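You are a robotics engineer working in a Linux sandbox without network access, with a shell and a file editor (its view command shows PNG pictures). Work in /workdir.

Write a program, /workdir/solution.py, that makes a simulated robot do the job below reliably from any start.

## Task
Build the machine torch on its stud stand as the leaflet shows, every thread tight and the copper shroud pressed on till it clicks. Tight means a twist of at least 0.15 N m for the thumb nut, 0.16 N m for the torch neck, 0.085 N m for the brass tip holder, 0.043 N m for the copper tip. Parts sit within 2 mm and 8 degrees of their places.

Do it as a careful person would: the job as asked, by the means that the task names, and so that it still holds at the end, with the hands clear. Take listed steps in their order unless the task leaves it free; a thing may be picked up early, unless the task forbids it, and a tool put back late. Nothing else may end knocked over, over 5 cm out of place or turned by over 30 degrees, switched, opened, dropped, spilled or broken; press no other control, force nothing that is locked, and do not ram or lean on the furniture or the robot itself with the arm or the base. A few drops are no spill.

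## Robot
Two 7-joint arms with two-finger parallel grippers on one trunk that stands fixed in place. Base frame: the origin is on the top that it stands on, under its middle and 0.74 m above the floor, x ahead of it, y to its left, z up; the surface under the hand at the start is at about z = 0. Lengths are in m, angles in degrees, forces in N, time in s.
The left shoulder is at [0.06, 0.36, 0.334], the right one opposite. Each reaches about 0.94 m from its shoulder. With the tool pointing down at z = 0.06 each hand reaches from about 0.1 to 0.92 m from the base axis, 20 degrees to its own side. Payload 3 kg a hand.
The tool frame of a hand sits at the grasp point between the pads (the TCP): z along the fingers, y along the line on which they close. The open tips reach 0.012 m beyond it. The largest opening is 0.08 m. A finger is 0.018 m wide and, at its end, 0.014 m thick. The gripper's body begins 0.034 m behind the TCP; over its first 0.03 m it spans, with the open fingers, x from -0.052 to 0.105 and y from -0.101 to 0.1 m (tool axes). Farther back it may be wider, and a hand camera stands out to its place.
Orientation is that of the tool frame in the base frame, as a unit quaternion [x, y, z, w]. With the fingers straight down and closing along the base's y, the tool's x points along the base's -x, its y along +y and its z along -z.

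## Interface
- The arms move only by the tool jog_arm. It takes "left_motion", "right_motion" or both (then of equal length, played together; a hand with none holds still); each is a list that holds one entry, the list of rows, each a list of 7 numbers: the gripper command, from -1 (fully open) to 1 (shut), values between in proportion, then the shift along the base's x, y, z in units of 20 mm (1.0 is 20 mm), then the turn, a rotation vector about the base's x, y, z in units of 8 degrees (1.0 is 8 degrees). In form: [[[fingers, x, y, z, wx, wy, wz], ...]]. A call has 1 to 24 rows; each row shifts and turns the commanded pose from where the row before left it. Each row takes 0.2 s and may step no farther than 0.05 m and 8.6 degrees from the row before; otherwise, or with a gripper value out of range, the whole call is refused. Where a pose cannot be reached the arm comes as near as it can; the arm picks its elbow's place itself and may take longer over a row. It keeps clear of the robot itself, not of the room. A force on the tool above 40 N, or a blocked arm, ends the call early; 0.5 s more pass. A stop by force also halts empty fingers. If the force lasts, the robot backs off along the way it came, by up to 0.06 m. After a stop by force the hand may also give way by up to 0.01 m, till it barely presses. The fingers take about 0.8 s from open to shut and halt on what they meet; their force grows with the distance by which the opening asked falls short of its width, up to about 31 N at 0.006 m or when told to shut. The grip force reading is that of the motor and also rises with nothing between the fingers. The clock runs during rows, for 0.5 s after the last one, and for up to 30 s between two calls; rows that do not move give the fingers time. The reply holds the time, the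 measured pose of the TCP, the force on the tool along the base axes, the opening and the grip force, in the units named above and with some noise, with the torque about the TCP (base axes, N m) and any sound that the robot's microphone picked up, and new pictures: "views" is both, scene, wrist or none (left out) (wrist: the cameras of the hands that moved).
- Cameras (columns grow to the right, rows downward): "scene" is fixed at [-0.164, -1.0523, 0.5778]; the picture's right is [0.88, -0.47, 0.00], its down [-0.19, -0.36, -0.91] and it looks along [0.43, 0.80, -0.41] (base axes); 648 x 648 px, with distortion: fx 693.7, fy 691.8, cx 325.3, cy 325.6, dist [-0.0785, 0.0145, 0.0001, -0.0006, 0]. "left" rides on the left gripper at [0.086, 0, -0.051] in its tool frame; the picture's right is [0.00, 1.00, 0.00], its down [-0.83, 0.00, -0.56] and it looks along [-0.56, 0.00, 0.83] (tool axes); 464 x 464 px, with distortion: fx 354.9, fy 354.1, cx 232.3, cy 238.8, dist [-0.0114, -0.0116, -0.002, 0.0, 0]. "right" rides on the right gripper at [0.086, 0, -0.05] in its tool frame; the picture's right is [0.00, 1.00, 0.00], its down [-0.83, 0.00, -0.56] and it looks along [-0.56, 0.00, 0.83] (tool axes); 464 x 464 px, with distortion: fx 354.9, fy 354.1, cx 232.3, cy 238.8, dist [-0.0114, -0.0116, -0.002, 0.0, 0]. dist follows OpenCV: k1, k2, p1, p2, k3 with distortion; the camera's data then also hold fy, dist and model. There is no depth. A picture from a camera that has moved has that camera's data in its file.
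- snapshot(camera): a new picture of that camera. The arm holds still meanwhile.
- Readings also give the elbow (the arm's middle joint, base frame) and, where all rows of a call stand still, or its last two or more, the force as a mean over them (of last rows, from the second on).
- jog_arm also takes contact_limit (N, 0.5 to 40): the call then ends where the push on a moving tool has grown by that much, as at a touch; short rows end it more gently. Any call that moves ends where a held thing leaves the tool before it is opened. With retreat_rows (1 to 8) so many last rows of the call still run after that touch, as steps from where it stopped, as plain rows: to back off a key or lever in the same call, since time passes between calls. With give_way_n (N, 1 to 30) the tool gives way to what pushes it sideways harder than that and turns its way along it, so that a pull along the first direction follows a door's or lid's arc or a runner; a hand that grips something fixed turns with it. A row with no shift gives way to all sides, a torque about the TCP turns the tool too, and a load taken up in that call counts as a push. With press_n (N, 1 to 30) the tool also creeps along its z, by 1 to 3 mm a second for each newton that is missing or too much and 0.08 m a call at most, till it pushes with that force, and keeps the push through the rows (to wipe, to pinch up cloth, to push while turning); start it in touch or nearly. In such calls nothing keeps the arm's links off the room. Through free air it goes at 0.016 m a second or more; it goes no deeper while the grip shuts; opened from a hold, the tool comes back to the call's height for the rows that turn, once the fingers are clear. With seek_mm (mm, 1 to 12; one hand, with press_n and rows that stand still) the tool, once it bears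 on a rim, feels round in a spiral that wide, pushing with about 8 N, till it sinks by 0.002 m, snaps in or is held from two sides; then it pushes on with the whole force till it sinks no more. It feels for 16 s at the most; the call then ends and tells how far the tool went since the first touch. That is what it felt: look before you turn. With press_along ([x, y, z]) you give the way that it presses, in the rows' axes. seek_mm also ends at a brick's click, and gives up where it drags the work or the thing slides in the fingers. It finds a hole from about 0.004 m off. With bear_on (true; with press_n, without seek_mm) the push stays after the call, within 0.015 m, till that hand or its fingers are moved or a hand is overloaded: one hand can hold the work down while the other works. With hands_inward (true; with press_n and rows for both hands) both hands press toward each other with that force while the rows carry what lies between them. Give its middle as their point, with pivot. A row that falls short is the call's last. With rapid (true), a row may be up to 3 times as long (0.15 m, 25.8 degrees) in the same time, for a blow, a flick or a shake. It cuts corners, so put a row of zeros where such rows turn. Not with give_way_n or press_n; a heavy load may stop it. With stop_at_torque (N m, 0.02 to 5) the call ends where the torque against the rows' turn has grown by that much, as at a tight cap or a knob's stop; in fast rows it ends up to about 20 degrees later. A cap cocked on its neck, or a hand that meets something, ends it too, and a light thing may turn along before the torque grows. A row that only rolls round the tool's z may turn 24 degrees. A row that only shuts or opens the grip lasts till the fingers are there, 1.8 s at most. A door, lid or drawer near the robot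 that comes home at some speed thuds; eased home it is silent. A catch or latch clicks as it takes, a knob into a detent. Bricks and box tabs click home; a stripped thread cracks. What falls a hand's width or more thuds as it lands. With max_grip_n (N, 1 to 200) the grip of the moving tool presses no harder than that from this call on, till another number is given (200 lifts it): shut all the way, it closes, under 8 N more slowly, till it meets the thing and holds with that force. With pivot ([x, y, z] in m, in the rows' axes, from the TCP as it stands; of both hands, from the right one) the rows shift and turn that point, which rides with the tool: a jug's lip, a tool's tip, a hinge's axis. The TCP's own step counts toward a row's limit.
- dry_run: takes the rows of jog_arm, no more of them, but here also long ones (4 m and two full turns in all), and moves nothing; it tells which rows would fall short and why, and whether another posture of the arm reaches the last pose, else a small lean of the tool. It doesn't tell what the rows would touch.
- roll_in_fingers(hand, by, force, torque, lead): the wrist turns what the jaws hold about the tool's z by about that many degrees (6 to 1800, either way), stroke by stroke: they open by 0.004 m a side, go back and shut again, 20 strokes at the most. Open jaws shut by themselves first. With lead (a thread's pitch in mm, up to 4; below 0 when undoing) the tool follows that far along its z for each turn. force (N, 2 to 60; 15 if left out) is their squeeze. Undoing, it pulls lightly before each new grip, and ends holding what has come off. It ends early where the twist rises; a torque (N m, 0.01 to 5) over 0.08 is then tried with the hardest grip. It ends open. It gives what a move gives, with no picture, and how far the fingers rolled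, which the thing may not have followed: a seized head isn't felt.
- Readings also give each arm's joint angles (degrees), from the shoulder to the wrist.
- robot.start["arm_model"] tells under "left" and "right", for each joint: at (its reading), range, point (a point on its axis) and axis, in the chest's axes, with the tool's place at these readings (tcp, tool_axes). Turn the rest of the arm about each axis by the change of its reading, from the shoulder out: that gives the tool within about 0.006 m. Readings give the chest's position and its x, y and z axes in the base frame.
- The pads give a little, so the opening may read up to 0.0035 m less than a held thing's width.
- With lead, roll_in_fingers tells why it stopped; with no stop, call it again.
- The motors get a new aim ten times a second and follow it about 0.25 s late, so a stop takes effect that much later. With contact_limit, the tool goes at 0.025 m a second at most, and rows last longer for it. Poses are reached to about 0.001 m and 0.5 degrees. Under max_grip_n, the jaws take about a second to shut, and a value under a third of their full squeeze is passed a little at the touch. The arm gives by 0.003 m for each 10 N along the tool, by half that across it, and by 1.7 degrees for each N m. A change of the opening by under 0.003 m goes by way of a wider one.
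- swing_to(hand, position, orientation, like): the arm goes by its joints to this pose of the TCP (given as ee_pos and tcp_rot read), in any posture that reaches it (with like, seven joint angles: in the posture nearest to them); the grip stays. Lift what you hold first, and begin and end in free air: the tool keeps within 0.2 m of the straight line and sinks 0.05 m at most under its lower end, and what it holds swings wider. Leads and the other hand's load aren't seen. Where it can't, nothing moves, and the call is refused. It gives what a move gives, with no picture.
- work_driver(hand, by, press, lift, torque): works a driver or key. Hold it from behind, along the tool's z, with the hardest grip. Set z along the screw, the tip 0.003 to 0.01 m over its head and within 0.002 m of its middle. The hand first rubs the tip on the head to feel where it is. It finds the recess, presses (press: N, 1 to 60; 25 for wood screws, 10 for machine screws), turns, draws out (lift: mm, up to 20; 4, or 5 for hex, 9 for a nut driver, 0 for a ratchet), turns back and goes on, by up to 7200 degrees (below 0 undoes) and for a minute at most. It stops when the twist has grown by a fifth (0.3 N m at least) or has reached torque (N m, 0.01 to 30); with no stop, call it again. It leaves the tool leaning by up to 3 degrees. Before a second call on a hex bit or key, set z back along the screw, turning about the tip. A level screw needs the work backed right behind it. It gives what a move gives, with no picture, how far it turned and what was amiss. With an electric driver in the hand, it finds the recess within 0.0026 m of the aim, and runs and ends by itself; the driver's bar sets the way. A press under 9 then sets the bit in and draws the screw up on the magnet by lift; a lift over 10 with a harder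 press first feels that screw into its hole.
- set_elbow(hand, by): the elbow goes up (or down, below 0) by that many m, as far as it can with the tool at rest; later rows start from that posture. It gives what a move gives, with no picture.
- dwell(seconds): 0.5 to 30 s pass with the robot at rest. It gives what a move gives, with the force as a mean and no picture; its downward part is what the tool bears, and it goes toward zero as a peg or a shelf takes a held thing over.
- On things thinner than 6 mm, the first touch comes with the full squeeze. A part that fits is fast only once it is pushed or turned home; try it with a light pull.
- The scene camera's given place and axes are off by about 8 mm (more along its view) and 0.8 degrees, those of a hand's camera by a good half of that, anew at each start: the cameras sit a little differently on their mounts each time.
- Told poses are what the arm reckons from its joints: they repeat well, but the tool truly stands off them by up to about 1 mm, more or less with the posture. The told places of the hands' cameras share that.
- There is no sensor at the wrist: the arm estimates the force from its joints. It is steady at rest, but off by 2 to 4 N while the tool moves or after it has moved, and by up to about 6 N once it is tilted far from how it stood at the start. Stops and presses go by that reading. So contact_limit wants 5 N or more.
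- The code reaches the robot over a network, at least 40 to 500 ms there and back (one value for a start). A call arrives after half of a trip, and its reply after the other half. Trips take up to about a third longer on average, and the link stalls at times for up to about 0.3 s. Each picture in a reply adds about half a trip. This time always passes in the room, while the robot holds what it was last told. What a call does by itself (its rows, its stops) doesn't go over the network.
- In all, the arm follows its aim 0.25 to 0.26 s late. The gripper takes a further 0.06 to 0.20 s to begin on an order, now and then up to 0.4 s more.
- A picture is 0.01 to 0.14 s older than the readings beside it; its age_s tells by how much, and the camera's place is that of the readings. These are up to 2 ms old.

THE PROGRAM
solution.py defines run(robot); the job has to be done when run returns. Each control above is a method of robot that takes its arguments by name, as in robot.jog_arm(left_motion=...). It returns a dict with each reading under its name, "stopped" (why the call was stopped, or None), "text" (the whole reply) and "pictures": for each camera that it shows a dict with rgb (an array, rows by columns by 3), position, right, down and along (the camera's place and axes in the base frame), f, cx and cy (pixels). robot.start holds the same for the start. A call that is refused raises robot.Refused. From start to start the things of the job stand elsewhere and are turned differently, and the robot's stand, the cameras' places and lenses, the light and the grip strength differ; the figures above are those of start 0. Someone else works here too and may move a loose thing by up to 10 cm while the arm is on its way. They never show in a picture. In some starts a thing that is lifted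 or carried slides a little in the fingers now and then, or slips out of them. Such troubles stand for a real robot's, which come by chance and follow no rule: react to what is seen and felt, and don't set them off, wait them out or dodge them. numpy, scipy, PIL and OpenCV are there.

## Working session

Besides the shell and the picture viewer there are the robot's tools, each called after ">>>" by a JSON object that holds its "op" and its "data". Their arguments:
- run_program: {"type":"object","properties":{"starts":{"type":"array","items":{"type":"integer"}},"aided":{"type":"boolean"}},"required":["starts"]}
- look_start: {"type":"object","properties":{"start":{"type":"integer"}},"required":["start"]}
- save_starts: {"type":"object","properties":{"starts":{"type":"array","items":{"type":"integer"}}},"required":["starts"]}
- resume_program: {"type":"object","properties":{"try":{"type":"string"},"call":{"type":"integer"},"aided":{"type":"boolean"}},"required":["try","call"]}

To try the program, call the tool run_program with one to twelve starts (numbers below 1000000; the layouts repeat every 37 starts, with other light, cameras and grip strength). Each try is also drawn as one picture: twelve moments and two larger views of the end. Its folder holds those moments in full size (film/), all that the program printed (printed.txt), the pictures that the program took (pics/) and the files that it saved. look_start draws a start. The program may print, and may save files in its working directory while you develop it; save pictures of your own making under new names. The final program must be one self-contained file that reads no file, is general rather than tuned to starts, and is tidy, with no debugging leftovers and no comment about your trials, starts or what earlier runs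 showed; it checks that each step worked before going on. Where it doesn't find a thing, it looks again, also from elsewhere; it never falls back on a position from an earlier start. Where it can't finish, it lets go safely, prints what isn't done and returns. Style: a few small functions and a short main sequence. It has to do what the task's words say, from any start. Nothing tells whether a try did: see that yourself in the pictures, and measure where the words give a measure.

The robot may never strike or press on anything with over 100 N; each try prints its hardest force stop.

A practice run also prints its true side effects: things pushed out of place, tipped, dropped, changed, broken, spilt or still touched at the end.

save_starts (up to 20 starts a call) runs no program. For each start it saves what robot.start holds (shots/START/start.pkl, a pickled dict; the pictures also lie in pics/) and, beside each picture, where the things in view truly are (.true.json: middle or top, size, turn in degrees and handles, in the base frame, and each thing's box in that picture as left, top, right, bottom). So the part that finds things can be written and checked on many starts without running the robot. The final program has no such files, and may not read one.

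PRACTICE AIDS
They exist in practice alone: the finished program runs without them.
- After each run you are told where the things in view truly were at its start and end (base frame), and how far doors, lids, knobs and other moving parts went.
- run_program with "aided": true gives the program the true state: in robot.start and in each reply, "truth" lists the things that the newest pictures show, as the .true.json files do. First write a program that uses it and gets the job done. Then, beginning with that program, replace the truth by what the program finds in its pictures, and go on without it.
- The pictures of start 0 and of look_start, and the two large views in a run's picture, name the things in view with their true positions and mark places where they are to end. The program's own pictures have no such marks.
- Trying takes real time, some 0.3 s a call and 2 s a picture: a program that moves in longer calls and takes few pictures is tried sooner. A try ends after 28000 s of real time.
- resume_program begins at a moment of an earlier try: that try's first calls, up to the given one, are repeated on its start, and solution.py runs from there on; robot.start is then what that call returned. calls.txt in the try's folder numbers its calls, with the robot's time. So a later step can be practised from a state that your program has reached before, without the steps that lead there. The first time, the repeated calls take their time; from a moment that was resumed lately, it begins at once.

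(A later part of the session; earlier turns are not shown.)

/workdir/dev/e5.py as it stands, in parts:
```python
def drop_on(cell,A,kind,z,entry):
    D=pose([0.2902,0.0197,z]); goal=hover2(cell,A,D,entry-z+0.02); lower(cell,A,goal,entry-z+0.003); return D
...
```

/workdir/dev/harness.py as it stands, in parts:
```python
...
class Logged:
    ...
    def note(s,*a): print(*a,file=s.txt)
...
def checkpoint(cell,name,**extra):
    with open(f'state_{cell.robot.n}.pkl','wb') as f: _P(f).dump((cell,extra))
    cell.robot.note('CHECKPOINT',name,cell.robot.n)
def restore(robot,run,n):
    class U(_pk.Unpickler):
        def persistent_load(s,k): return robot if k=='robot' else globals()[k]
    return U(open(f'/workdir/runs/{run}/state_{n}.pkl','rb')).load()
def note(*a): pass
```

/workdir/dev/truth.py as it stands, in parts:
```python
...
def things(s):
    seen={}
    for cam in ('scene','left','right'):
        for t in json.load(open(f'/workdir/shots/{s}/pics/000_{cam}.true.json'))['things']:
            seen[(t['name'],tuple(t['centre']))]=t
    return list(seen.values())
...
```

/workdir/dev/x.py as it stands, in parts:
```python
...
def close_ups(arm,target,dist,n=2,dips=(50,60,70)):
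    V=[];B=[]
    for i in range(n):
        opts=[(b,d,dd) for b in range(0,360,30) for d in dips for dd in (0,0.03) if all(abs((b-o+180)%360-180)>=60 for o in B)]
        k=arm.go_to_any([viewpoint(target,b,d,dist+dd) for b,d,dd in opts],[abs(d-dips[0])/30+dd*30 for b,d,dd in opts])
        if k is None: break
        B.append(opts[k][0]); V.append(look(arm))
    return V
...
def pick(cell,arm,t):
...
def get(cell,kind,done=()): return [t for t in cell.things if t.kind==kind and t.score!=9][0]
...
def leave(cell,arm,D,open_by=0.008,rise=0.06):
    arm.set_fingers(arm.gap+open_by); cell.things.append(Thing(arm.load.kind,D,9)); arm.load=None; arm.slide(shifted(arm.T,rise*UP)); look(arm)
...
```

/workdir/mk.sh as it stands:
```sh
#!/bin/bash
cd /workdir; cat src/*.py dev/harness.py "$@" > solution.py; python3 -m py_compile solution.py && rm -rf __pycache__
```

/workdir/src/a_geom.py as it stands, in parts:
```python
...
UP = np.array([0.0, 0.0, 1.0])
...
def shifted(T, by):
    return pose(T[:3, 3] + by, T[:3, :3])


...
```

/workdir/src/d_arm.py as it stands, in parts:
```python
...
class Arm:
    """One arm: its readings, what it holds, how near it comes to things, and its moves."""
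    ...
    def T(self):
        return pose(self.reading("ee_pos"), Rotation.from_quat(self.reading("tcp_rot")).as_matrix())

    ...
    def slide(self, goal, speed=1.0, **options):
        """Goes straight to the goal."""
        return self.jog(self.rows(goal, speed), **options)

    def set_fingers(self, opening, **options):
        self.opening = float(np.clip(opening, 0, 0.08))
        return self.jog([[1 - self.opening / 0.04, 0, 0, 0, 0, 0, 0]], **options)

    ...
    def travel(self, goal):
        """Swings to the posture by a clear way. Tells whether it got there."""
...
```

```bash
cd /workdir; cat src/d_arm.py
```

```text
# ------------------------------------------------------------------ arms

def balls(xs, ys, zs, r):
    return [(x * MM, y * MM, z * MM, r * MM) for x in xs for y in ys for z in zs]


HAND_BALLS = np.array(
    balls((-9, 9), range(-88, 89, 16), (-46,), 13) + balls((0,), range(-80, 81, 20), (-62, -82), 23)
    + balls((-41,), (-12, 0, 12), (-44, -56), 13) + balls((92,), (0,), (-56,), 24) + balls((55,), (0,), (-74,), 14)
    + balls((0,), (0,), (-130, -165, -200, -240), 47) + balls((0,), (60,), (-123,), 30))
FINGER_BALLS = np.array(
    balls((-6, 0, 6), (3, 7, 11), (9,), 3) + balls((-8, 0, 8), (0.5,), (11.5,), 0.5) + balls((-5, 5), (4, 10), (3, -4), 4.3)
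    + balls((-4, 4), (12,), (-13,), 6.5) + balls((-4, 4), (16,), (-21,), 6.5) + balls((-4, 4), (20,), (-29,), 6.5))
POST_BALLS = np.array(balls((0,), (0,), (20, 60), 50) + balls((50,), (0,), (80,), 35)
                      + balls((-10,), (0,), range(100, 900, 40), 32))
LINK_RADII = np.array([80, 88, 64, 64, 62, 62, 62, 60, 60, 60, 60, 60, 58, 58, 58, 40, 40, 40, 53, 56]) * MM
TRUNK_LINKS, WRIST_LINKS = 10, 15   # balls before the first never meet the table; the hand may meet them


def gripper_balls(gap):
    finger = FINGER_BALLS + [0, gap / 2, 0, 0]
    return np.vstack([finger, finger * [1, -1, 1, 1], HAND_BALLS])


def ball_gap(a, ra, b, rb):
    """The least gap between two sets of balls, for each posture of a batch."""
    square = (a * a).sum(-1)[..., :, None] + (b * b).sum(-1)[..., None, :] - 2 * a @ np.swapaxes(b, -1, -2)
    return (np.sqrt(np.maximum(square, 0)) - ra[:, None] - rb).min(axis=(-1, -2))


class Chain:
    """The kinematics of one arm, for batches of postures (joint angles in degrees)."""

    def __init__(self, model, chest):
        self.zero = np.array(model["at"])
        self.low, self.high = np.array(model["range"]).T
        self.points = apply(chest, model["point"])
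        self.axes = unit(np.array(model["axis"]) @ chest[:3, :3].T)
        x, _, z = np.array(model["tool_axes"])
        self.tool = chest @ frame(model["tcp"], z, x)

    def forward(self, Q):
        """Tool poses, joint points and joint axes."""
        turns = np.radians(np.atleast_2d(Q) - self.zero)[:, :, None, None]
        T = np.tile(np.eye(4), (len(turns), 1, 1))
        points, axes = [], []
        for i, (point, axis) in enumerate(zip(self.points, self.axes)):
            points.append(T[:, :3, :3] @ point + T[:, :3, 3])
            axes.append(T[:, :3, :3] @ axis)
            K = np.zeros((4, 4))
            K[:3, :3], K[:3, 3] = np.cross(np.eye(3), axis), np.cross(point, axis)
            T = T @ (np.eye(4) + np.sin(turns[:, i]) * K + (1 - np.cos(turns[:, i])) * (K @ K))
        return T @ self.tool, np.stack(points, 1), np.stack(axes, 1)

    def solve(self, goals, Q, rounds=4, free=False):
        """Postures near Q that reach the goals, and which of them do. If free, the last joint may wrap round."""
        Q = np.array(Q, float)
        for i in range(rounds + 1):
            T, points, axes = self.forward(Q)
            twist = Rotation.from_matrix(goals[:, :3, :3] @ np.swapaxes(T[:, :3, :3], 1, 2)).as_rotvec()
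            error = np.hstack([goals[:, :3, 3] - T[:, :3, 3], 0.3 * twist])
            if i == rounds:
                break
            J = np.concatenate([np.cross(axes, T[:, None, :3, 3] - points), 0.3 * axes], axis=2)
            eased = J * np.array([1, 1, 0.05 if free else 1, 1, 1, 1, 1])[:, None]
            square = np.swapaxes(J, 1, 2) @ eased + 1e-4 * np.eye(6)
            step = np.degrees(eased @ np.linalg.solve(square, error[..., None]))[..., 0]
            Q += step * np.minimum(1, 35 / np.maximum(np.abs(step).max(1, keepdims=True), 1e-9))
            Q[:, :6] = np.clip(Q[:, :6], self.low[:6] + 2, self.high[:6] - 2)
        if free:
            middle = (self.low[6] + self.high[6]) / 2
            Q[:, 6] = (Q[:, 6] - middle + 180) % 360 - 180 + middle
        return Q, (np.linalg.norm(error, axis=1) < 0.4 * MM) & (self.slack(Q) > 1.5)

    def slack(self, Q):
        return np.minimum(Q - self.low, self.high - Q).min(-1)

    def postures(self, goals, bends=(0, -35, 35, -75, 75)):
        """Postures for each goal with several places of the elbow: (index of the goal, posture)."""
        index = np.repeat(np.arange(len(goals)), len(bends))
        bend = np.tile(bends, len(goals))
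        wrist = goals[index, :3, 3] - 0.2 * goals[index, :3, 2] - self.points[1]
        bearing = np.degrees(np.arctan2(wrist[:, 1], wrist[:, 0])) * self.axes[0, 2]
        Q = np.tile([0.0, 15, 0, 120, 0, 50, 0], (len(index), 1))
        Q[:, 0], Q[:, 2] = bearing - 0.7 * bend, bend
        T = self.forward(Q)[0]
        x = np.einsum("nij,ni->nj", T[:, :3, :3], goals[index, :3, 0])
        Q[:, 6] += np.degrees(np.arctan2(x[:, 1], x[:, 0])) * np.sign(self.axes[6] @ self.tool[:3, 2])
        Q, good = self.solve(goals[index], Q, rounds=18, free=True)
        return index[good], Q[good]

    def links(self, Q):
        """Tool poses and the middles of the balls that stand for the links, from the foot to the wrist."""
        T, P, A = self.forward(Q)
        shoulder, upper, elbow, wrist = P[:, 1], P[:, 2], P[:, 3], P[:, 5]
        fore = wrist + ((elbow - wrist) * A[:, 4]).sum(1, keepdims=True) * A[:, 4]
        foot = shoulder * [1, 1, 0]
        middles = [foot + [0, 0, 0.05], foot + [-0.08, 0, 0.05], foot + 0.14 * UP, foot + 0.21 * UP]
        middles += [shoulder + s * A[:, 1] for s in (-0.07, 0, 0.07)]
        middles += [shoulder + t * (upper - shoulder) for t in (0.35, 0.55, 0.75)]
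        middles += [elbow + s * A[:, 3] for s in (-0.055, 0.055)]
        middles += [fore + t * (wrist - fore) for t in (0.15, 0.3, 0.43)]
        middles += [fore + t * (wrist - fore) + 0.075 * A[:, 5] for t in (0.55, 0.7, 0.85)]
        middles += [wrist + s * A[:, 5] for s in (0.08, 0.02)]
        return T, np.stack(middles, 1)


class Arm:
    """One arm: its readings, what it holds, how near it comes to things, and its moves."""

    def __init__(self, cell, side):
        self.cell, self.side = cell, side
        start = cell.readings
        self.chain = Chain(start["arm_model"][side], pose(start["chest position"], np.array(start["chest axes"]).T))
        self.foot = self.chain.points[1] * [1, 1, 0]
        self.opening = self.gap
        self.load = None        # the held thing, with its pose in the tool frame
        self.mount = np.eye(4)  # the camera's true pose in the frame of its told one
        self.white = np.full(3, 130.0)

    def reading(self, name):
        return np.array(self.cell.readings[f"{self.side}_{name}"])

    @property
    def q(self):
        return self.reading("joint angles")

    @property
    def T(self):
        return pose(self.reading("ee_pos"), Rotation.from_quat(self.reading("tcp_rot")).as_matrix())

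    @property
    def gap(self):
        return float(self.reading("finger_gap"))

    @property
    def other(self):
        return next(arm for arm in self.cell.arms if arm is not self)

    def body(self, Q, gap, tool=None):
        """Middles and radii of the balls of the links and the gripper."""
        T, links = self.chain.links(Q)
        T = T if tool is None else tool[None]
        hand = gripper_balls(gap)
        middles = hand[:, :3] @ np.swapaxes(T[:, :3, :3], 1, 2) + T[:, None, :3, 3]
        return np.concatenate([links, middles], axis=1), np.r_[LINK_RADII, hand[:, 3]]

    def robot_gap(self, Q, other_q=None):
        """The gap to the robot's own body, for each posture."""
        P, r = self.body(Q, self.opening)
        big = r > 0.012
        big[len(LINK_RADII):len(LINK_RADII) + 2 * len(FINGER_BALLS):6] = True
        P, r = P[:, big], r[big]
        theirs, their_r = self.other.body(self.other.q if other_q is None else other_q, self.other.opening)
        fixed, fixed_r = np.vstack([theirs[0, big], POST_BALLS[:, :3]]), np.r_[their_r[big], POST_BALLS[:, 3]]
        own = ball_gap(P[:, :TRUNK_LINKS - 1], r[:TRUNK_LINKS - 1], P[:, WRIST_LINKS + 1:], r[WRIST_LINKS + 1:])
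        return np.minimum(own, ball_gap(P[:, 7:], r[7:], fixed, fixed_r))

    def room_gap(self, Q, gap=None, skip=()):
        """The gap of the arm and its load to the table and the things on it, for each posture."""
        P, r = self.body(Q, self.opening if gap is None else gap)
        P, r = P[:, TRUNK_LINKS:], r[TRUNK_LINKS:]
        if self.load is not None and self.load not in skip:
            T = self.chain.forward(Q)[0] @ self.load.T
            skin = self.load.shape.skin
            P = np.concatenate([P, skin @ np.swapaxes(T[:, :3, :3], 1, 2) + T[:, None, :3, 3]], axis=1)
            r = np.r_[r, np.zeros(len(skin))]
        return (self.cell.distance(P, skip, 0.1) - r).min(1)

    # -- moves

    def rows(self, goal, speed=1.0):
        T = self.T
        shift, twist = goal[:3, 3] - T[:3, 3], turn_of(goal[:3, :3] @ T[:3, :3].T)
        n = max(1, math.ceil(max(np.linalg.norm(shift) / 0.03, np.linalg.norm(twist) / 8) / speed))
        return [[1 - self.opening / 0.04, *(shift / n / 0.02).tolist(), *(twist / n / 8).tolist()]] * n

    def jog(self, rows, **options):
        for i in range(0, len(rows), 24):
            reply = self.cell.call("jog_arm", **{self.side + "_motion": [rows[i:i + 24]]}, **options)
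            if reply["stopped"]:
                break
        return reply

    def slide(self, goal, speed=1.0, **options):
        """Goes straight to the goal."""
        return self.jog(self.rows(goal, speed), **options)

    def set_fingers(self, opening, **options):
        self.opening = float(np.clip(opening, 0, 0.08))
        return self.jog([[1 - self.opening / 0.04, 0, 0, 0, 0, 0, 0]], **options)

    def follow(self, Q, goals, steps=5):
        """The postures in which the arm gets from Q straight to the goals, and which of them it reaches."""
        T = self.chain.forward(Q)[0]
        twist = Rotation.from_matrix(goals[:, :3, :3] @ np.swapaxes(T[:, :3, :3], 1, 2)).as_rotvec()
        good, trail = np.ones(len(T), bool), []
        for t in np.linspace(0, 1, steps + 1)[1:]:
            between = T + t * (goals - T)
            between[:, :3, :3] = Rotation.from_rotvec(t * twist).as_matrix() @ T[:, :3, :3]
            Q, reached = self.chain.solve(between, np.atleast_2d(Q), rounds=3)
            good &= reached
            trail.append(Q)
        return np.stack(trail, 1), good

    def ways_down(self, goals, rise, gap, skip):
        """Postures from which the arm goes straight down by rise to the goals: (index of the goal, posture, cost)."""
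        index, Q = self.chain.postures(goals)
        if len(Q):
            above = goals[index].copy()
            above[:, 2, 3] += rise
            trail, good = self.follow(Q, above, 3)
            index, Q, top = index[good], Q[good], trail[good, -1]
        if not len(Q):
            return index, Q, np.zeros(0)
        links = self.chain.links(Q)[1][:, TRUNK_LINKS:]
        room = (self.cell.distance(links, skip, 0.1) - LINK_RADII[TRUNK_LINKS:]).min(1)
        near = np.minimum(self.robot_gap(Q), self.robot_gap(top))
        cost = self.effort(top) + np.maximum(0, 12 - self.chain.slack(Q)) / 6 + np.maximum(0, 0.04 - near) * 50
        good = (room > 0.008) & (near > 0.012) & (self.chain.slack(Q) > 3)
        return index[good], top[good], cost[good]

    def margin(self, Q):
        """By how much the postures keep clearer than a free move needs."""
        return np.minimum(self.room_gap(Q) - 0.02, self.robot_gap(Q) - 0.02)

    def leg_is_clear(self, a, b):
        Q = np.linspace(a, b, 3 + int(np.abs(b - a).max() / 2.5))
        T = self.chain.forward(Q)[0]
        z, margin = T[:, 2, 3], self.margin(Q)
        from_end = [np.linalg.norm(T[:, :3, 3] - T[i, :3, 3], axis=1) for i in (0, -1)]
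        need = np.minimum(0, np.minimum(margin[0] + 0.2 * from_end[0], margin[-1] + 0.2 * from_end[1]) - 0.002)
        return (margin >= need).all() and z.min() > min(z[0], z[-1]) - 0.04

    def stations(self, q):
        """Postures above q, by way of which the arm may leave or reach it."""
        T = self.chain.forward(q)[0][0]
        toward = unit((self.foot + [0.35, 0, 0] - T[:3, 3]) * [1, 1, 0])
        goals = np.array([shifted(T, h * (UP + k * toward)) for h in (0.04, 0.08, 0.14, 0.22, 0.32) for k in (0, 0.6)])
        trail, good = self.follow(np.tile(q, (len(goals), 1)), goals)
        return [s for s in trail[good, -1] if self.margin(s)[0] > 0 and self.leg_is_clear(q, s)]

    def route(self, goal):
        """Postures that lead to the goal by clear legs, or None."""
        q = self.q
        if self.leg_is_clear(q, goal):
            return [goal]
        starts, ends = [q] + self.stations(q), [goal] + self.stations(goal)
        pairs = sorted(((i, j) for i in range(len(starts)) for j in range(len(ends))), key=lambda ij: max(ij) + sum(ij))
        for i, j in pairs[1:40]:
            if self.leg_is_clear(starts[i], ends[j]):
                return [starts[i]] * (i > 0) + [ends[j]] * (j > 0) + [goal]
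        middle = (starts[-1] + ends[-1]) / 2 + [0, -15, 0, -15, 0, 15, 0]
        vias = middle + np.random.default_rng(0).normal(0, 25, (80, 7))
        for via in vias[(self.chain.slack(vias) > 5) & (self.margin(vias) > 0)]:
            if self.leg_is_clear(starts[-1], via) and self.leg_is_clear(via, ends[-1]):
                return starts[1:][-1:] + [via] + ends[1:][-1:] + [goal]
        return None

    def travel(self, goal):
        """Swings to the posture by a clear way. Tells whether it got there."""
        route = self.route(goal)
        if route is None:
            return False
        for end in route:
            q = self.q
            legs = math.ceil(np.abs((end - q) / [50, 50, 50, 50, 70, 70, 150]).max())
            for stop in np.linspace(q, end, legs + 1)[1:]:
                T = self.chain.forward(stop)[0][0]
                try:
                    reply = self.cell.call("swing_to", hand=self.side, position=T[:3, 3].tolist(), like=stop.tolist(),
                                           orientation=Rotation.from_matrix(T[:3, :3]).as_quat().tolist())
                except self.cell.robot.Refused:
                    return False
                if reply["stopped"]:
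                    return False
        return True

    def effort(self, Q):
        """What speaks against each posture: a long way, a joint near its end, the elbow far to one side."""
        way = np.abs((Q - self.q) * [1, 1, 1, 1, 0.6, 0.6, 0.35]).max(1)
        return way / 100 + np.maximum(0, 12 - self.chain.slack(Q)) / 12 + np.abs(Q[:, 2]) / 80

    def go_to_any(self, goals, costs=None):
        """Travels to the easiest of the goals that is clear. Gives its index, or None."""
        goals = np.array(goals)
        index, Q = self.chain.postures(goals)
        trail, near = self.follow(np.tile(self.q, (len(goals), 1)), goals)
        index, Q = np.r_[index, np.flatnonzero(near)], np.vstack([Q, trail[near, -1]])
        if not len(Q):
            return None
        cost = self.effort(Q) + (0 if costs is None else np.asarray(costs)[index])
        cost[self.margin(Q) < -0.005] = np.inf
        for k in np.argsort(cost)[:5]:
            if np.isfinite(cost[k]) and self.travel(Q[k]):
                return index[k]
        return None

    def park_posture(self):
        return np.array([-75, -35, 0, 130, 0, 80, -45.0])

    def park(self):
        if np.abs(self.q - self.park_posture()).max() > 10 and not self.travel(self.park_posture()):
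            raise Failed(f"the {self.side} arm finds no way to its resting place")


class Cell:
    """The robot and what is known of the things around it."""

    def __init__(self, robot):
        self.robot, self.readings = robot, dict(robot.start)
        self.things = []
        self.arms = [Arm(self, "left"), Arm(self, "right")]

    def call(self, name, **arguments):
        reply = getattr(self.robot, name)(**arguments)
        self.readings.update(reply)
        return reply

    def hand_gap(self, tools, gap, skip=(), within=0.012):
        """How near a gripper with that opening comes to the table and the things, at each of the tool poses."""
        hand = gripper_balls(gap)
        P = hand[:, :3] @ np.swapaxes(tools[:, :3, :3], 1, 2) + tools[:, None, :3, 3]
        small = hand[:, 3] < 0.01
        return np.minimum(within, np.minimum(
            (self.distance(P[:, small], skip, within + 0.007) - hand[small, 3]).min(1),
            (self.distance(P[:, ~small], skip, within + 0.05) - hand[~small, 3]).min(1) - 0.002))

    def distance(self, P, skip=(), within=0.05):
        """How far the points are from the table, the wall behind it and the things."""
        gaps = [thing.distance(P, within) for thing in self.things if thing not in skip]
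        return np.min(gaps + [P[..., 2], 0.74 - P[..., 0]], axis=0)
```

```bash
cd /workdir; cat dev/harness.py dev/x.py dev/e5.py dev/off.py dev/truth.py dev/lg.sh dev/sh.py dev/viz.py dev/load.py
```

```text
# ---- development harness
import pickle as _pk, time as _tm, os as _os, sys as _sys, traceback as _tb
np.set_printoptions(precision=4,suppress=True,linewidth=220)
class Logged:
    def __init__(s,robot,n=0):
        s._r=robot; s.Refused=robot.Refused; s.start=robot.start; s.n=n; s.t0=_tm.time(); s.f=open('calls.pkl','wb'); s.txt=open('log.txt','w',buffering=1)
        _pk.dump(('start',{},dict(robot.start),n),s.f); globals()['note']=s.note
    def note(s,*a): print(*a,file=s.txt)
    def __getattr__(s,name):
        fn=getattr(s._r,name)
        def call(**kw):
            short={k:(f'{len(v[0])}x{np.round(v[0][0],3).tolist()}' if k.endswith('motion') else np.round(v,3).tolist() if isinstance(v,(list,float)) else v) for k,v in kw.items() if k!='orientation'}
            if name=='swing_to': short=kw['hand']+str(np.round(kw['like']).astype(int).tolist())
            try: r=fn(**kw)
            except s.Refused as e:
                s.note(f'#- {name} {short} REFUSED {e}'); raise
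            s.n+=1
            _pk.dump((name,kw,dict(r),s.n),s.f); s.f.flush()
            h=kw.get('hand') or ('left' if 'left_motion' in kw else 'right' if 'right_motion' in kw else None)
            o=''
            if h and name!='dry_run' or name=='dwell':
                for h in ([h] if h else ['left','right']):
                    o+=f" p={r.get(h+'_ee_pos')} F={r.get(h+'_wrist_force')} M={r.get(h+'_moment')} g={r.get(h+'_finger_gap')} {r.get(h+'_grasp_force')}N"
            extra={k:v for k,v in r.items() if k not in('text','pictures','truth','time_s','stopped','arm_model','taken') and not k.startswith(('left_','right_','chest','left joints','right joints','stopped in'))}
            more=[l for l in r['text'].split('\n') if l.strip() and not l.startswith(('time_s','left_','right_','chest','stopped in','left joints','right joints')) and l.split(':')[0] not in extra] if name!='snapshot' else ''
            s.note(f"#{s.n} t={r.get('time_s')} rt={_tm.time()-s.t0:.0f} {name} {short}{o} {('STOP '+str(r['stopped']).split('; the commanded')[0].replace('the force on the tool changed by as much as was asked','TOUCH').replace('stopped in row ','')) if r['stopped'] else ''} {extra or ''} {more or ''}")
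            return r
        return call
import copyreg as _cr
class _P(_pk.Pickler):
    def persistent_id(s,o):
        if isinstance(o,Logged): return 'robot'
        if isinstance(o,type) and globals().get(o.__name__) is o and o.__module__==Cell.__module__: return o.__name__
    def reducer_override(s,o):
        if not isinstance(o,(type,Logged)) and globals().get(type(o).__name__) is type(o) and type(o).__module__==Cell.__module__: return (_cr._reconstructor,(type(o),object,None),o.__dict__)
        return NotImplemented
def checkpoint(cell,name,**extra):
    with open(f'state_{cell.robot.n}.pkl','wb') as f: _P(f).dump((cell,extra))
    cell.robot.note('CHECKPOINT',name,cell.robot.n)
def restore(robot,run,n):
    class U(_pk.Unpickler):
        def persistent_load(s,k): return robot if k=='robot' else globals()[k]
    return U(open(f'/workdir/runs/{run}/state_{n}.pkl','rb')).load()
def note(*a): pass

DOWN=np.diag([-1.0,1,-1])
TCPZ={'insulating plate':13,'spring housing':15,'neck plate':25,'die spring':28,'thumb nut':17.5,'torch neck':66,'insulator ring':13,'brass tip holder':20,'gas diffuser':18,'copper tip':21,'copper shroud':30}
WIDTH={'insulating plate':50.2,'spring housing':50.2,'neck plate':50.2,'die spring':11.4,'thumb nut':21.9,'torch neck':27.1,'insulator ring':19.7,'brass tip holder':12.9,'gas diffuser':20.7,'copper tip':9.9,'copper shroud':27.1}
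def from_truth(cell,truth):
    for t in truth:
        c=np.array(t['centre']); s=np.array(t['size'])*1000; k=t['name']
        if k=='leaflet': continue
        if 'board' in k:
            SHAPES[k]=Shape([slab('blue',0,12,s[0],s[1],6)]); cell.things.append(Thing(k,pose(c*[1,1,0],turn(UP,t['yaw'])))); continue
        cell.things.append(Thing(k,pose([c[0],c[1],t['foot_top_z'][0]],turn(UP,t['yaw']))))
    ins=[t for t in truth if t['name']=='insulating plate'][0]
    cell.things.append(Thing('stand',pose([0.29,ins['centre'][1]-0.195,0],turn(UP,90))))
def support(t,views):
    s=0
    for v in views:
        P,xy,n=v.edges_of(t)
        if len(P)>4:
            o,c=v.find_edges(xy,n,2); s+=(c*np.exp(-o**2)-0.3).sum()
    return s
def close_ups(arm,target,dist,n=2,dips=(50,60,70)):
    V=[];B=[]
    for i in range(n):
        opts=[(b,d,dd) for b in range(0,360,30) for d in dips for dd in (0,0.03) if all(abs((b-o+180)%360-180)>=60 for o in B)]
        k=arm.go_to_any([viewpoint(target,b,d,dist+dd) for b,d,dd in opts],[abs(d-dips[0])/30+dd*30 for b,d,dd in opts])
        if k is None: break
        B.append(opts[k][0]); V.append(look(arm))
    return V
def show(t): return f"{t.kind} {(t.T[:3,3]*1000).round(2)} axis {t.axis.round(4)} yaw {math.degrees(math.atan2(t.T[1,0],t.T[0,0])):.2f}"
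def pick(cell,arm,t):
    big='plate' in t.kind or 'housing' in t.kind
    note('LOOK',t.kind); V=close_ups(arm,t.middle,0.19 if big else 0.15)
    H=[fit(Thing(t.kind,t.T@pose(R=turn(UP,a))),V,(8,5,3,3,2,2,1.5)) for a in ((0,15,30,45) if 'holder' in t.kind else (0,))]
    f=max(H,key=lambda h:support(h,V)); note('truth',show(t)); note('fit',show(f)); t.T=f.T
    t.T=pose(f.middle,shortest_turn(f.axis,UP)@f.T[:3,:3])@pose([0,0,-t.shape.height/2])
    w=WIDTH[t.kind]*MM; gap=min(0.08,w+0.012)
    yaws=(0,180) if big else range(0,360,60) if 'holder' in t.kind else range(0,360,15)
    G=np.array([pose(R=turn(UP,y+(90 if 'holder' in t.kind else 0)))@pose([-0.014 if big and 'neck' not in t.kind else 0,0,TCPZ[t.kind]*MM],DOWN) for y in yaws])
    tools=t.T@G; room=cell.hand_gap(tools,gap,[t]); ok=np.flatnonzero(room>0.0002)
    index,Q,cost=arm.ways_down(tools[ok],0.05,gap,[t]); cost=cost+(0.012-room[ok][index])*150
    arm.set_fingers(gap)
    for k in np.argsort(cost)[:4]:
        if arm.travel(Q[k]): break
    else: raise Failed('no grasp')
    goal=tools[ok][index[k]]; note('GRASP',room[ok][index[k]]); v=look(arm); note('pre',show(fit(t,[v],spread=(.005,.005,1e-4,1e-3,1e-3,.1))))
    arm.slide(shifted(goal,0.006*UP)); arm.slide(goal,contact_limit=8)
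    arm.set_fingers(0,max_grip_n=200 if big or 'neck' in t.kind else 15)
    cell.things.remove(t); arm.load=Thing(t.kind,inv(arm.T)@t.T); arm.load.T[1,3]=0
    look(arm); arm.slide(shifted(arm.T,0.06*UP)); note('HELD',show(arm.load)); look(arm)
def watch(arm,point,bearings=None):
    opts=[(b,d,r,dist) for b in range(0,360,20) for d in (0,10,20,30,40) for r in (0,180) for dist in (0.2,0.24,0.28)]
    y=arm.other.T[:3,1]
    k=arm.go_to_any([viewpoint(point,b,d,dist,r) for b,d,r,dist in opts],[d/20+dist*20+abs(abs(heading(b)@y)-0.8)*3 for b,d,r,dist in opts])
    note('WATCH',None if k is None else opts[k]); look(arm)
def hover(cell,arm,D,rise,yaws):
    tools=np.array([D@pose(R=turn(UP,y))@inv(arm.load.T) for y in yaws]); gap=arm.gap+0.006
    room=np.min([cell.hand_gap(np.array([shifted(T,h*UP) for T in tools]),gap) for h in (0,0.01,0.02,0.03)],axis=0); note('room',room*1000)
    ok=np.flatnonzero(room>min(0.0002,room.max()-1e-5))
    index,Q,cost=arm.ways_down(tools[ok],rise,gap,[]); cost=cost+(0.012-room[ok][index])*300
    for k in np.argsort(cost)[:4]:
        if arm.travel(Q[k]): return tools[ok][index[k]]
    raise Failed('no way')
def settle(arm,goal):
    for i in range(3):
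        arm.slide(goal); d,a=apart(arm.T,goal)
        if d<0.0003 and a<0.2: break
    note('settled',(arm.T[:3,3]-goal[:3,3])*1000,turn_of(arm.T[:3,:3]@goal[:3,:3].T))
def boards(cell):
    SHAPES['b1']=Shape([slab('blue',0,12,262,235,6)]); SHAPES['b2']=Shape([slab('blue',0,12,202,220,6)])
    if not any(t.kind=='b2' for t in cell.things): cell.things.append(Thing('b2',pose([0.354,-0.241,0],turn(UP,-93))))
def get(cell,kind,done=()): return [t for t in cell.things if t.kind==kind and t.score!=9][0]
def arm_for(cell,t):
    for arm in sorted(cell.arms,key=lambda a:abs(np.linalg.norm(t.T[:3,3]-a.foot)-0.52)): arm.other.park(); return arm
def leave(cell,arm,D,open_by=0.008,rise=0.06):
    arm.set_fingers(arm.gap+open_by); cell.things.append(Thing(arm.load.kind,D,9)); arm.load=None; arm.slide(shifted(arm.T,rise*UP)); look(arm)
def lower(cell,arm,goal,drop,limit=6):
    settle(arm,shifted(goal,drop*UP)); look(arm); checkpoint(cell,'hover '+arm.load.kind,goal=goal)
    r=arm.slide(shifted(goal,-0.003*UP),contact_limit=limit); note('DEPTH',(arm.T[:3,3]-goal[:3,3])*1000); look(arm)
    if arm.T[2,3]-goal[2,3]>0.004:
        arm.jog([[1,0,0,0,0,0,0]]*2,press_n=8,seek_mm=3); note('DEPTH',(arm.T[:3,3]-goal[:3,3])*1000); look(arm)
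def twist(arm,deg,lead=0,per=24,still=0,**o):
    n=math.ceil(abs(deg)/per); z=arm.T[:3,2]
    rows=[[1-arm.opening/0.04,*(z*lead*MM*deg/360/n/0.02).tolist(),*(z*deg/n/8).tolist()]]*n+[[1-arm.opening/0.04,0,0,0,0,0,0]]*still
    R0=arm.T[:3,:3]; r=arm.jog(rows,**o); note('   turned',round(turn_of(arm.T[:3,:3]@R0.T)@z,1),'q',arm.q); return r
def mz(arm,n=12):
    M=[arm.cell.call('jog_arm',**{arm.side+'_motion':[[[1-arm.opening/0.04,0,0,0,0,0,0]]]})[arm.side+'_moment'] for i in range(n)]
    M=np.array(M); note('   MZ',M.mean(0),M.std(0))
def recentre(arm,q7=100):
    "open fingers: elbow back to the middle, wrist wound back"
    T=arm.T; best=None
    goals=np.array([T@pose(R=turn(UP,a)) for a in range(0,360,10)]); i,Q=arm.chain.postures(goals,(-12,))
    k=np.argmin(np.abs(Q[:,6]-q7)); G=goals[i[k]]
    arm.slide(shifted(T,0.03*UP)); arm.cell.call('swing_to',hand=arm.side,position=(G[:3,3]+0.03*UP).tolist(),like=Q[k].tolist(),orientation=Rotation.from_matrix(G[:3,:3]).as_quat().tolist())
    settle(arm,G); note(arm.q)
def profile(arm,n,step,per=5):
    for k in range(n):
        z=arm.T[:3,2]; m=math.ceil(step/per)
        r=arm.jog([[1,0,0,0,*(z*step/m/8).tolist()]]*m)
        note('   P',(k+1)*step,r[arm.side+'_moment'][2],r[arm.side+'_finger_gap'],r[arm.side+'_wrist_force'],r['stopped'] or '',[l for l in r['text'].split('\n') if 'sound' in l or 'heard' in l])
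def hover2(cell,arm,D,rise,yaws=range(0,360,10)):
    tools=np.array([D@pose(R=turn(UP,y))@inv(arm.load.T) for y in yaws]); up=np.array([shifted(T,rise*UP) for T in tools])
    i,Q=arm.chain.postures(up,(-35,-25,-15,0)); c=np.abs(Q[:,6]-100)+np.abs(Q[:,2]+20)*2
    for k in np.argsort(c)[:4]:
        if arm.travel(Q[k]): note(arm.q); return tools[i[k]]
    raise Failed('no way')
def height(arm,kind,z0,span=8):
    v=look(arm); xy=np.array([0.2902,0.0197])
    H=[fit(Thing(kind,pose([*xy,z0+z*MM],turn(UP,a))),[v],(3,2,2,1.5),(3e-4,3e-4,0.01,1e-3,1e-3,0.3)) for z in np.arange(-span,1.5,1.0) for a in ((0,20,40) if 'holder' in kind else (0,))]
    t=max(H,key=lambda h:support(h,[v])); note('HEIGHT',show(t),round(support(t,[v]),1)); return t
def screw(cell,arm,kind,D,lead,stop,strokes=14):
    goal=hover2(cell,arm,D,0.025); settle(arm,shifted(goal,0.004*UP)); look(arm); checkpoint(cell,'hover '+kind,goal=goal)
    arm.slide(shifted(goal,-0.02*UP),contact_limit=5); note('DEPTH',(arm.T[:3,3]-goal[:3,3])*1000); look(arm)
    if arm.T[2,3]-goal[2,3]>-0.0015: arm.jog([[1,0,0,0,0,0,0]]*2,press_n=6,seek_mm=2); note('DEPTH',(arm.T[:3,3]-goal[:3,3])*1000); look(arm)
    w=arm.gap; z=(arm.T@arm.load.T)[2,3]; arm.load=None
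    twist(arm,240,lead,stop_at_torque=stop)
    for k in range(strokes):
        arm.set_fingers(w+0.009); twist(arm,-240); t=height(arm,kind,z,4); z=t.T[2,3]
        arm.set_fingers(0,max_grip_n=20)
        r=twist(arm,240,lead,stop_at_torque=stop)
        if r['stopped']: break
    checkpoint(cell,'seated '+kind)
    arm.set_fingers(w+0.009); twist(arm,-120); t=height(arm,kind,z,4)
    arm.set_fingers(0,max_grip_n=200); profile(arm,16,5)
    arm.set_fingers(w+0.009); t=height(arm,kind,z,4); t.score=9; cell.things.append(t); arm.slide(shifted(arm.T,0.05*UP)); checkpoint(cell,'done '+kind); return t
def drop_on(cell,A,kind,z,entry):
    D=pose([0.2902,0.0197,z]); goal=hover2(cell,A,D,entry-z+0.02); lower(cell,A,goal,entry-z+0.003); return D
def run(robot):
    robot=Logged(robot,424); cell,ex=restore(robot,'015_start24',424); L,R=cell.arms; boards(cell); A=L
    cell.things[-1].T=pose([0.2902,0.0197,0.0721])
    pick(cell,A,get(cell,'insulator ring')); leave(cell,A,drop_on(cell,A,'insulator ring',0.1398,0.156))
    pick(cell,A,get(cell,'brass tip holder')); screw(cell,A,'brass tip holder',pose([0.2902,0.0197,0.156]),1.0,0.12)
    close_ups(A,np.array([0.29,0.02,0.16]),0.15,2,(25,35,45))
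    pick(cell,A,get(cell,'gas diffuser')); leave(cell,A,drop_on(cell,A,'gas diffuser',0.1479,0.172))
    checkpoint(cell,'diffuser')
    pick(cell,A,get(cell,'copper tip')); screw(cell,A,'copper tip',pose([0.2902,0.0197,0.172]),1.0,0.1)
    close_ups(A,np.array([0.29,0.02,0.16]),0.15,2,(25,35,45))
    pick(cell,A,get(cell,'copper shroud')); D=drop_on(cell,A,'copper shroud',0.1398,0.195)
    checkpoint(cell,'shroud down')
    A.set_fingers(0,max_grip_n=200)
    for k in range(8): A.slide(shifted(A.T,-0.0015*UP))
    leave(cell,A,D)
    close_ups(A,np.array([0.29,0.02,0.16]),0.15,2,(25,35,45))
"offline access to solution.py and saved states"
import sys,runpy,pickle,time,os; sys.path.insert(0,'/workdir/dev')
from load import *
__name__='<run_path>'
import types; sys.modules['<run_path>']=types.ModuleType('x')
exec(compile(open('/workdir/solution.py').read(),'/workdir/solution.py','exec'))
exec(open('/workdir/dev/viz.py').read())
note=print
def views_of(run,cell,ns=None):
    out={}
    for n,tag,side,p,rd in shots(run):
        if ns is None or n in ns:
            cell.readings.update(rd); arm=[a for a in cell.arms if a.side==side][0]
            cell.call=lambda *a,**k:{'pictures':{side:p}}
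            out[n]=look(arm); out[n].tool=arm.T; out[n].gap=arm.gap
    del cell.call
    return out
import json,pickle,os
import numpy as np
def things(s):
    seen={}
    for cam in ('scene','left','right'):
        for t in json.load(open(f'/workdir/shots/{s}/pics/000_{cam}.true.json'))['things']:
            seen[(t['name'],tuple(t['centre']))]=t
    return list(seen.values())
S=sorted(int(x) for x in os.listdir('/workdir/shots'))
#!/bin/bash
grep -v "swing_to \(left\|right\)\[.*N *$" /workdir/runs/$1/log.txt | sed -e "s/jog_arm //; s/'\(left\|right\)_motion': /\1 /; s/ rt=[0-9]*//; s/ t=None//; s/{'camera': '\([a-z]*\)'}/\1/; s/\"[a-z]* joints allow a turn about the tool's z of: \([^\"]*\)\"//; s/'//g" | cut -c1-${2:-330}
import sys; sys.path.insert(0,'/workdir/dev')
from load import *
import cv2
run=sys.argv[1]; S=shots(run); want=[int(a) for a in sys.argv[2].split(',')] if len(sys.argv)>2 and sys.argv[2]!='all' else [s[0] for s in S]
z=float(sys.argv[3]) if len(sys.argv)>3 else 1; cols=int(sys.argv[4]) if len(sys.argv)>4 else 3
T=[]
for n,tag,side,p,rd in S:
    if n in want:
        im=(255*(p['rgb'][:,:,::-1]/255.)**0.7).astype('uint8')
        if p['down'][2]>0: im=im[::-1,::-1]
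        im=cv2.resize(im,(int(464*z),)*2,interpolation=cv2.INTER_AREA if z<1 else cv2.INTER_CUBIC); cv2.putText(im,f'{n} {side}',(3,14),0,0.5,(0,255,255),1); T.append(im)
cols=min(cols,len(T))
while len(T)%cols: T.append(T[0]*0)
cv2.imwrite('/tmp/a.png',np.vstack([np.hstack(T[i:i+cols]) for i in range(0,len(T),cols)]))
def draw(view,things,z=3,box=None,gamma=0.8):
    im=np.clip(view.rgb*0.55,0,1)**gamma*255
    if box is None: box=(0,0,view.size,view.size)
    x0,y0,x1,y1=[int(v) for v in box]
    M=np.array([[z,0,-x0*z+(z-1)/2],[0,z,-y0*z+(z-1)/2]],float)
    im=np.ascontiguousarray(cv2.warpAffine(im,M,(int((x1-x0)*z),int((y1-y0)*z)),flags=cv2.INTER_CUBIC).clip(0,255).astype('uint8')[:,:,::-1])
    for t in things:
        P,xy,n=view.edges_of(t)
        for p in xy@M[:,:2].T+M[:,2]: cv2.circle(im,(int(p[0]*16),int(p[1]*16)),14,(0,255,0),-1,cv2.LINE_AA,4)
    return im
def crop(view,thing,px=300,others=(),half=None):
    c=view.project(thing.middle); h=half or 1.25*math.hypot(thing.shape.radius,thing.shape.height/2)*view.pixels_per_metre(thing.middle)+4
    h=int(h)+1; c=c.astype(int)
    return cv2.resize(draw(view,[thing,*others],px/(2*h),(c[0]-h,c[1]-h,c[0]+h,c[1]+h)),(px,px))
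def sheet(T,out,cols=6,labels=None):
    T=list(T)
    if labels:
        for m,l in zip(T,labels): cv2.putText(m,str(l),(2,12),0,0.42,(0,255,255),1)
    cols=min(cols,len(T))
    while len(T)%cols: T.append(T[0]*0)
    cv2.imwrite(out,np.vstack([np.hstack(T[i:i+cols]) for i in range(0,len(T),cols)]))
import pickle,re,numpy as np
def calls(run):
    f=open(f'/workdir/runs/{run}/calls.pkl','rb'); L=[]
    while True:
        try: L.append(pickle.load(f))
        except (EOFError,pickle.UnpicklingError): return L
def shots(run):
    "snapshots: (call number, tag line, side, picture, readings)"
    L=calls(run); tags={}; tag=''
    for l in open(f'/workdir/runs/{run}/log.txt'):
        m=re.match(r'#(\d+) ',l)
        if m: tags[int(m.group(1))]=tag
        elif not l.startswith('#'): tag=l.strip()
    rd={}; out=[]
    for n,c in enumerate(L):
        name,kw,r=c[:3]
        if len(c)>3: n=c[3]
        if isinstance(r,str): continue
        rd={**rd,**r}
        if name=='snapshot': out.append((n,tags.get(n,''),kw['camera'],r['pictures'][kw['camera']],rd))
    return out
```

View /workdir/start0/pics/000_scene.png

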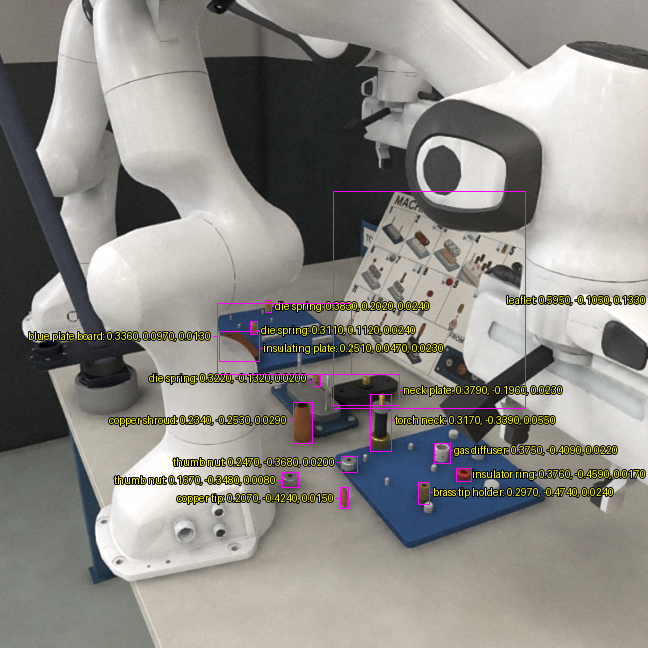

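```bash
cd /workdir; ls runs/016_start24 | head -30; dev/lg.sh 016_start24 220 | tail -25; python3 -c "
import sys; sys.path.insert(0,'dev')
from truth import *
for t in things(24): print(t)
"
```

```text
calls.pkl
calls.txt
film
film.png
log.txt
pics
printed.txt
solution.py
state_450.pkl
state_475.pkl
state_498.pkl
state_521.pkl
state_544.pkl
state_549.pkl
state_569.pkl
state_602.pkl
state_625.pkl
#619 t=1073.0 {left 1x[1.0, 0.0, 0.0, 0.0, -0.001, -0.006, -0.625]} p=[0.2897, 0.0201, 0.1853] F=[0.7, 0.8, -0.7] M=[-0.02, 0.06, -0.09] g=0.009 32.5N   
   P 65 -0.09 0.009 [0.7, 0.8, -0.7]  []
#620 t=1074.1 {left 1x[1.0, 0.0, 0.0, 0.0, -0.002, -0.005, -0.625]} p=[0.2898, 0.0199, 0.1853] F=[-0.3, 0.4, -0.3] M=[0.04, 0.03, -0.09] g=0.009 32.7N   
   P 70 -0.09 0.009 [-0.3, 0.4, -0.3]  []
#621 t=1075.2 {left 1x[1.0, 0.0, 0.0, 0.0, -0.003, -0.01, -0.625]} p=[0.2898, 0.02, 0.1853] F=[1.6, 0.4, -0.3] M=[0.08, 0.23, 0.03] g=0.0088 32.7N   
   P 75 0.03 0.0088 [1.6, 0.4, -0.3]  []
#622 t=1076.4 {left 1x[1.0, 0.0, 0.0, 0.0, -0.003, -0.006, -0.625]} p=[0.2897, 0.02, 0.1853] F=[1.4, 3.0, -0.1] M=[-0.11, 0.26, 0.07] g=0.0089 32.9N   
   P 80 0.07 0.0089 [1.4, 3.0, -0.1]  []
#623 t=1078.6 {left 1x[0.543, 0.0, 0.0, 0.0, 0.0, 0.0, 0.0]} p=[0.2899, 0.0194, 0.1853] F=[1.5, 0.4, -1.9] M=[0.0, 0.23, -0.07] g=0.0181 0.1N   
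#624 snapshot left   
HEIGHT copper tip [290.31  19.57 157.03] axis [-0.  0.  1.] yaw 1.14 -1.2
#625 t=1080.5 {left 2x[0.543, 0.0, 0.0, 1.25, 0.0, 0.0, 0.0]} p=[0.2895, 0.0199, 0.235] F=[0.9, 0.6, -2.1] M=[0.01, 0.11, -0.16] g=0.0181 0.1N   
CHECKPOINT done copper tip 625
#628 snapshot left   
#630 snapshot left   
LOOK copper shroud
#632 snapshot left   
#634 snapshot left   
truth copper shroud [ 189. -240.    0.] axis [0. 0. 1.] yaw -60.00
fit copper shroud [ 189.51 -239.14   -0.05] axis [0.0039 0.0001 1.    ] yaw -29.24
#635 t=1098.7 {left 1x[0.022, 0.0, 0.0, 0.0, 0.0, 0.0, 0.0]} p=[0.1922, -0.2347, 0.103] F=[0.6, -0.2, -1.1] M=[-0.02, -0.07, 0.06] g=0.039 0.1N   
#- swing_to left[78, 32, 0, 113, 0, 35, -56] REFUSED it found no way there; nothing moved
#- swing_to left[78, 32, 0, 113, 0, 35, -41] REFUSED it found no way there; nothing moved
#- swing_to left[78, 32, 0, 113, 0, 35, -71] REFUSED it found no way there; nothing moved
#- swing_to left[78, 32, 0, 113, 0, 35, -26] REFUSED it found no way there; nothing moved
{'name': 'insulating plate', 'centre': [0.26, 0.215, 0.023], 'size': [0.122, 0.05, 0.008], 'yaw': -90.0, 'tilt': 0, 'foot_top_z': [0.019, 0.027]}
{'name': 'spring housing', 'centre': [0.17, 0.107, 0.008], 'size': [0.122, 0.05, 0.016], 'yaw': 95.0, 'tilt': 0, 'foot_top_z': [0.0, 0.016]}
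{'name': 'die spring', 'centre': [0.367, 0.13, 0.012], 'size': [0.012, 0.012, 0.024], 'yaw': 51.0, 'tilt': 0, 'foot_top_z': [0.0, 0.024]}
{'name': 'die spring', 'centre': [0.485, 0.312, 0.012], 'size': [0.012, 0.012, 0.024], 'yaw': -151.0, 'tilt': 0, 'foot_top_z': [0.0, 0.024]}
{'name': 'die spring', 'centre': [0.365, 0.439, 0.012], 'size': [0.012, 0.012, 0.024], 'yaw': 25.0, 'tilt': 0, 'foot_top_z': [0.0, 0.024]}
{'name': 'die spring', 'centre': [0.249, 0.441, 0.012], 'size': [0.012, 0.012, 0.024], 'yaw': 112.0, 'tilt': 0, 'foot_top_z': [0.0, 0.024]}
{'name': 'neck plate', 'centre': [0.335, 0.269, 0.031], 'size': [0.122, 0.05, 0.038], 'yaw': -84.0, 'tilt': 0, 'foot_top_z': [0.012, 0.05]}
{'name': 'insulator ring', 'centre': [0.186, 0.001, 0.005], 'size': [0.02, 0.02, 0.009], 'yaw': 175.0, 'tilt': 0, 'foot_top_z': [0.0, 0.009]}
{'name': 'gas diffuser', 'centre': [0.369, -0.297, 0.022], 'size': [0.021, 0.021, 0.02], 'yaw': 152.0, 'tilt': 0, 'foot_top_z': [0.012, 0.032]}
{'name': 'thumb nut', 'centre': [0.352, -0.052, 0.008], 'size': [0.022, 0.022, 0.015], 'yaw': -20.0, 'tilt': 0, 'foot_top_z': [0.0, 0.015]}
{'name': 'thumb nut', 'centre': [0.43, -0.044, 0.008], 'size': [0.022, 0.022, 0.015], 'yaw': 2.0, 'tilt': 0, 'foot_top_z': [0.0, 0.015]}
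{'name': 'torch neck', 'centre': [0.191, -0.06, 0.043], 'size': [0.029, 0.029, 0.085], 'yaw': -162.0, 'tilt': 0, 'foot_top_z': [0.0, 0.085]}
{'name': 'brass tip holder', 'centre': [0.413, -0.263, 0.024], 'size': [0.014, 0.014, 0.024], 'yaw': -171.0, 'tilt': 0, 'foot_top_z': [0.012, 0.036]}
{'name': 'copper tip', 'centre': [0.189, -0.147, 0.015], 'size': [0.01, 0.01, 0.029], 'yaw': -98.0, 'tilt': 0, 'foot_top_z': [0.0, 0.029]}
{'name': 'copper shroud', 'centre': [0.189, -0.24, 0.029], 'size': [0.027, 0.027, 0.058], 'yaw': -60.0, 'tilt': 0, 'foot_top_z': [0.0, 0.058]}
{'name': 'leaflet', 'centre': [0.635, 0.037, 0.133], 'size': [0.42, 0.193, 0.265], 'yaw': -94.0, 'tilt': 0, 'foot_top_z': [0.0, 0.265], 'box': [154, -4, 474, 304]}
```

```bash
cd /workdir; cat > dev/e6.py <<'EOF'
def run(robot):
    robot=Logged(robot,625); cell,ex=restore(robot,'016_start24',625); L,R=cell.arms; A=L
    note(R.q, R.T[:3,3])
    note(R.travel(np.array([-130,0,0,120,0,60,-45.])), R.T[:3,3])
    Arm.park=lambda s:None
    pick(cell,A,get(cell,'copper shroud')); D=drop_on(cell,A,'copper shroud',0.1398,0.195)
    checkpoint(cell,'shroud down')
    A.set_fingers(0,max_grip_n=200)
    for k in range(8): r=A.slide(shifted(A.T,-0.0015*UP)); note(r['text'][-300:] if k==7 else '')
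    checkpoint(cell,'pressed')
    leave(cell,A,D)
    close_ups(A,np.array([0.29,0.02,0.16]),0.15,2,(25,35,45))
    close_ups(A,np.array([0.29,0.02,0.1]),0.25,1,(25,35,45))
    checkpoint(cell,'end')
EOF
./mk.sh dev/x.py dev/e6.py
```

```text
(no output)
```

>>> {"op": "resume_program", "data": {"try": "016_start24", "call": 625, "aided": true}}

```text
start 24: the program crashed; ended at 1086 s after 0 calls; force stops 0; side effects: none; picture: runs/017_start24/film.png
truly, at the start (base frame, m): insulating plate middle [0.26, 0.215, 0.023], turned -90.0 degrees; spring housing middle [0.17, 0.107, 0.008], turned 95.0 degrees; die spring middle [0.367, 0.13, 0.012], turned 51.0 degrees; die spring middle [0.485, 0.312, 0.012], turned -151.0 degrees; die spring middle [0.365, 0.439, 0.012], turned 25.0 degrees; die spring middle [0.249, 0.441, 0.012], turned 112.0 degrees; neck plate middle [0.335, 0.269, 0.031], turned -84.0 degrees; insulator ring middle [0.186, 0.001, 0.005], turned 175.0 degrees; gas diffuser middle [0.369, -0.297, 0.022], turned 152.0 degrees; thumb nut middle [0.352, -0.052, 0.008], turned -20.0 degrees; thumb nut middle [0.43, -0.044, 0.008], turned 2.0 degrees; torch neck middle [0.191, -0.06, 0.043], turned -162.0 degrees; brass tip holder middle [0.413, -0.263, 0.024], turned -171.0 degrees; copper tip middle [0.189, -0.147, 0.015], turned -98.0 degrees; copper shroud middle [0.189, -0.24, 0.029], turned -60.0 degrees; leaflet middle [0.635, 0.037, 0.133], turned -94.0 degrees
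truly, at the end (base frame, m): spring housing middle [0.29, 0.021, 0.038], turned -90.0 degrees; neck plate middle [0.29, 0.019, 0.065], turned -91.0 degrees; insulator ring middle [0.29, 0.019, 0.145], turned -111.0 degrees; gas diffuser middle [0.291, 0.019, 0.159], turned -15.0 degrees; thumb nut middle [0.352, -0.052, 0.008], turned -20.0 degrees; thumb nut middle [0.29, -0.028, 0.076], turned -7.0 degrees; torch neck middle [0.29, 0.019, 0.115], turned 107.0 degrees; brass tip holder middle [0.29, 0.019, 0.161], turned -137.0 degrees; copper tip middle [0.29, 0.019, 0.181], turned -32.0 degrees; copper shroud middle [0.189, -0.24, 0.029], turned -60.0 degrees; blue plate board middle [0.343, 0.269, 0.013], turned -90.0 degrees; blue neck board middle [0.354, -0.243, 0.011], turned -94.0 degrees; leaflet middle [0.635, 0.037, 0.133], turned -94.0 degrees
Traceback (most recent call last):
  File "solution.py", line 979, in run
    note(R.travel(np.array([-130,0,0,120,0,60,-45.])), R.T[:3,3])
         ~~~~~~~~^^^^^^^^^^^^^^^^^^^^^^^^^^^^^^^^^^^^
  File "solution.py", line 633, in travel
    route = self.route(goal)
  File "solution.py", line 617, in route
    if self.leg_is_clear(q, goal):
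       ~~~~~~~~~~~~~~~~~^^^^^^^^^
  File "solution.py", line 601, in leg_is_clear
    z, margin = T[:, 2, 3], self.margin(Q)
                            ~~~~~~~~~~~^^^
  File "solution.py", line 596, in margin
    return np.minimum(self.room_gap(Q) - 0.02, self.robot_gap(Q) - 0.02)
                      ~~~~~~~~~~~~~^^^
  File "solution.py", line 539, in room_gap
    return (self.cell.distance(P, skip, 0.1) - r).min(1)
            ~~~~~~~~~~~~~~~~~~^^^^^^^^^^^^^^
  File "solution.py", line 702, in distance
    gaps = [thing.distance(P, within) for thing in self.things if thing not in skip]
            ~~~~~~~~~~~~~~^^^^^^^^^^^
  File "solution.py", line 227, in distance
    near = ((np.abs(local[..., :2]).max(-1) < self.shape.radius + within)
                                              ^^^^^^^^^^
  File "solution.py", line 210, in shape
    return SHAPES[self.kind]
           ~~~~~~^^^^^^^^^^^
KeyError: 'b1'
```

```bash
cd /workdir; sed -i 's/L,R=cell.arms; A=L$/L,R=cell.arms; A=L; boards(cell)/' dev/e6.py; ./mk.sh dev/x.py dev/e6.py
```

```text
(no output)
```

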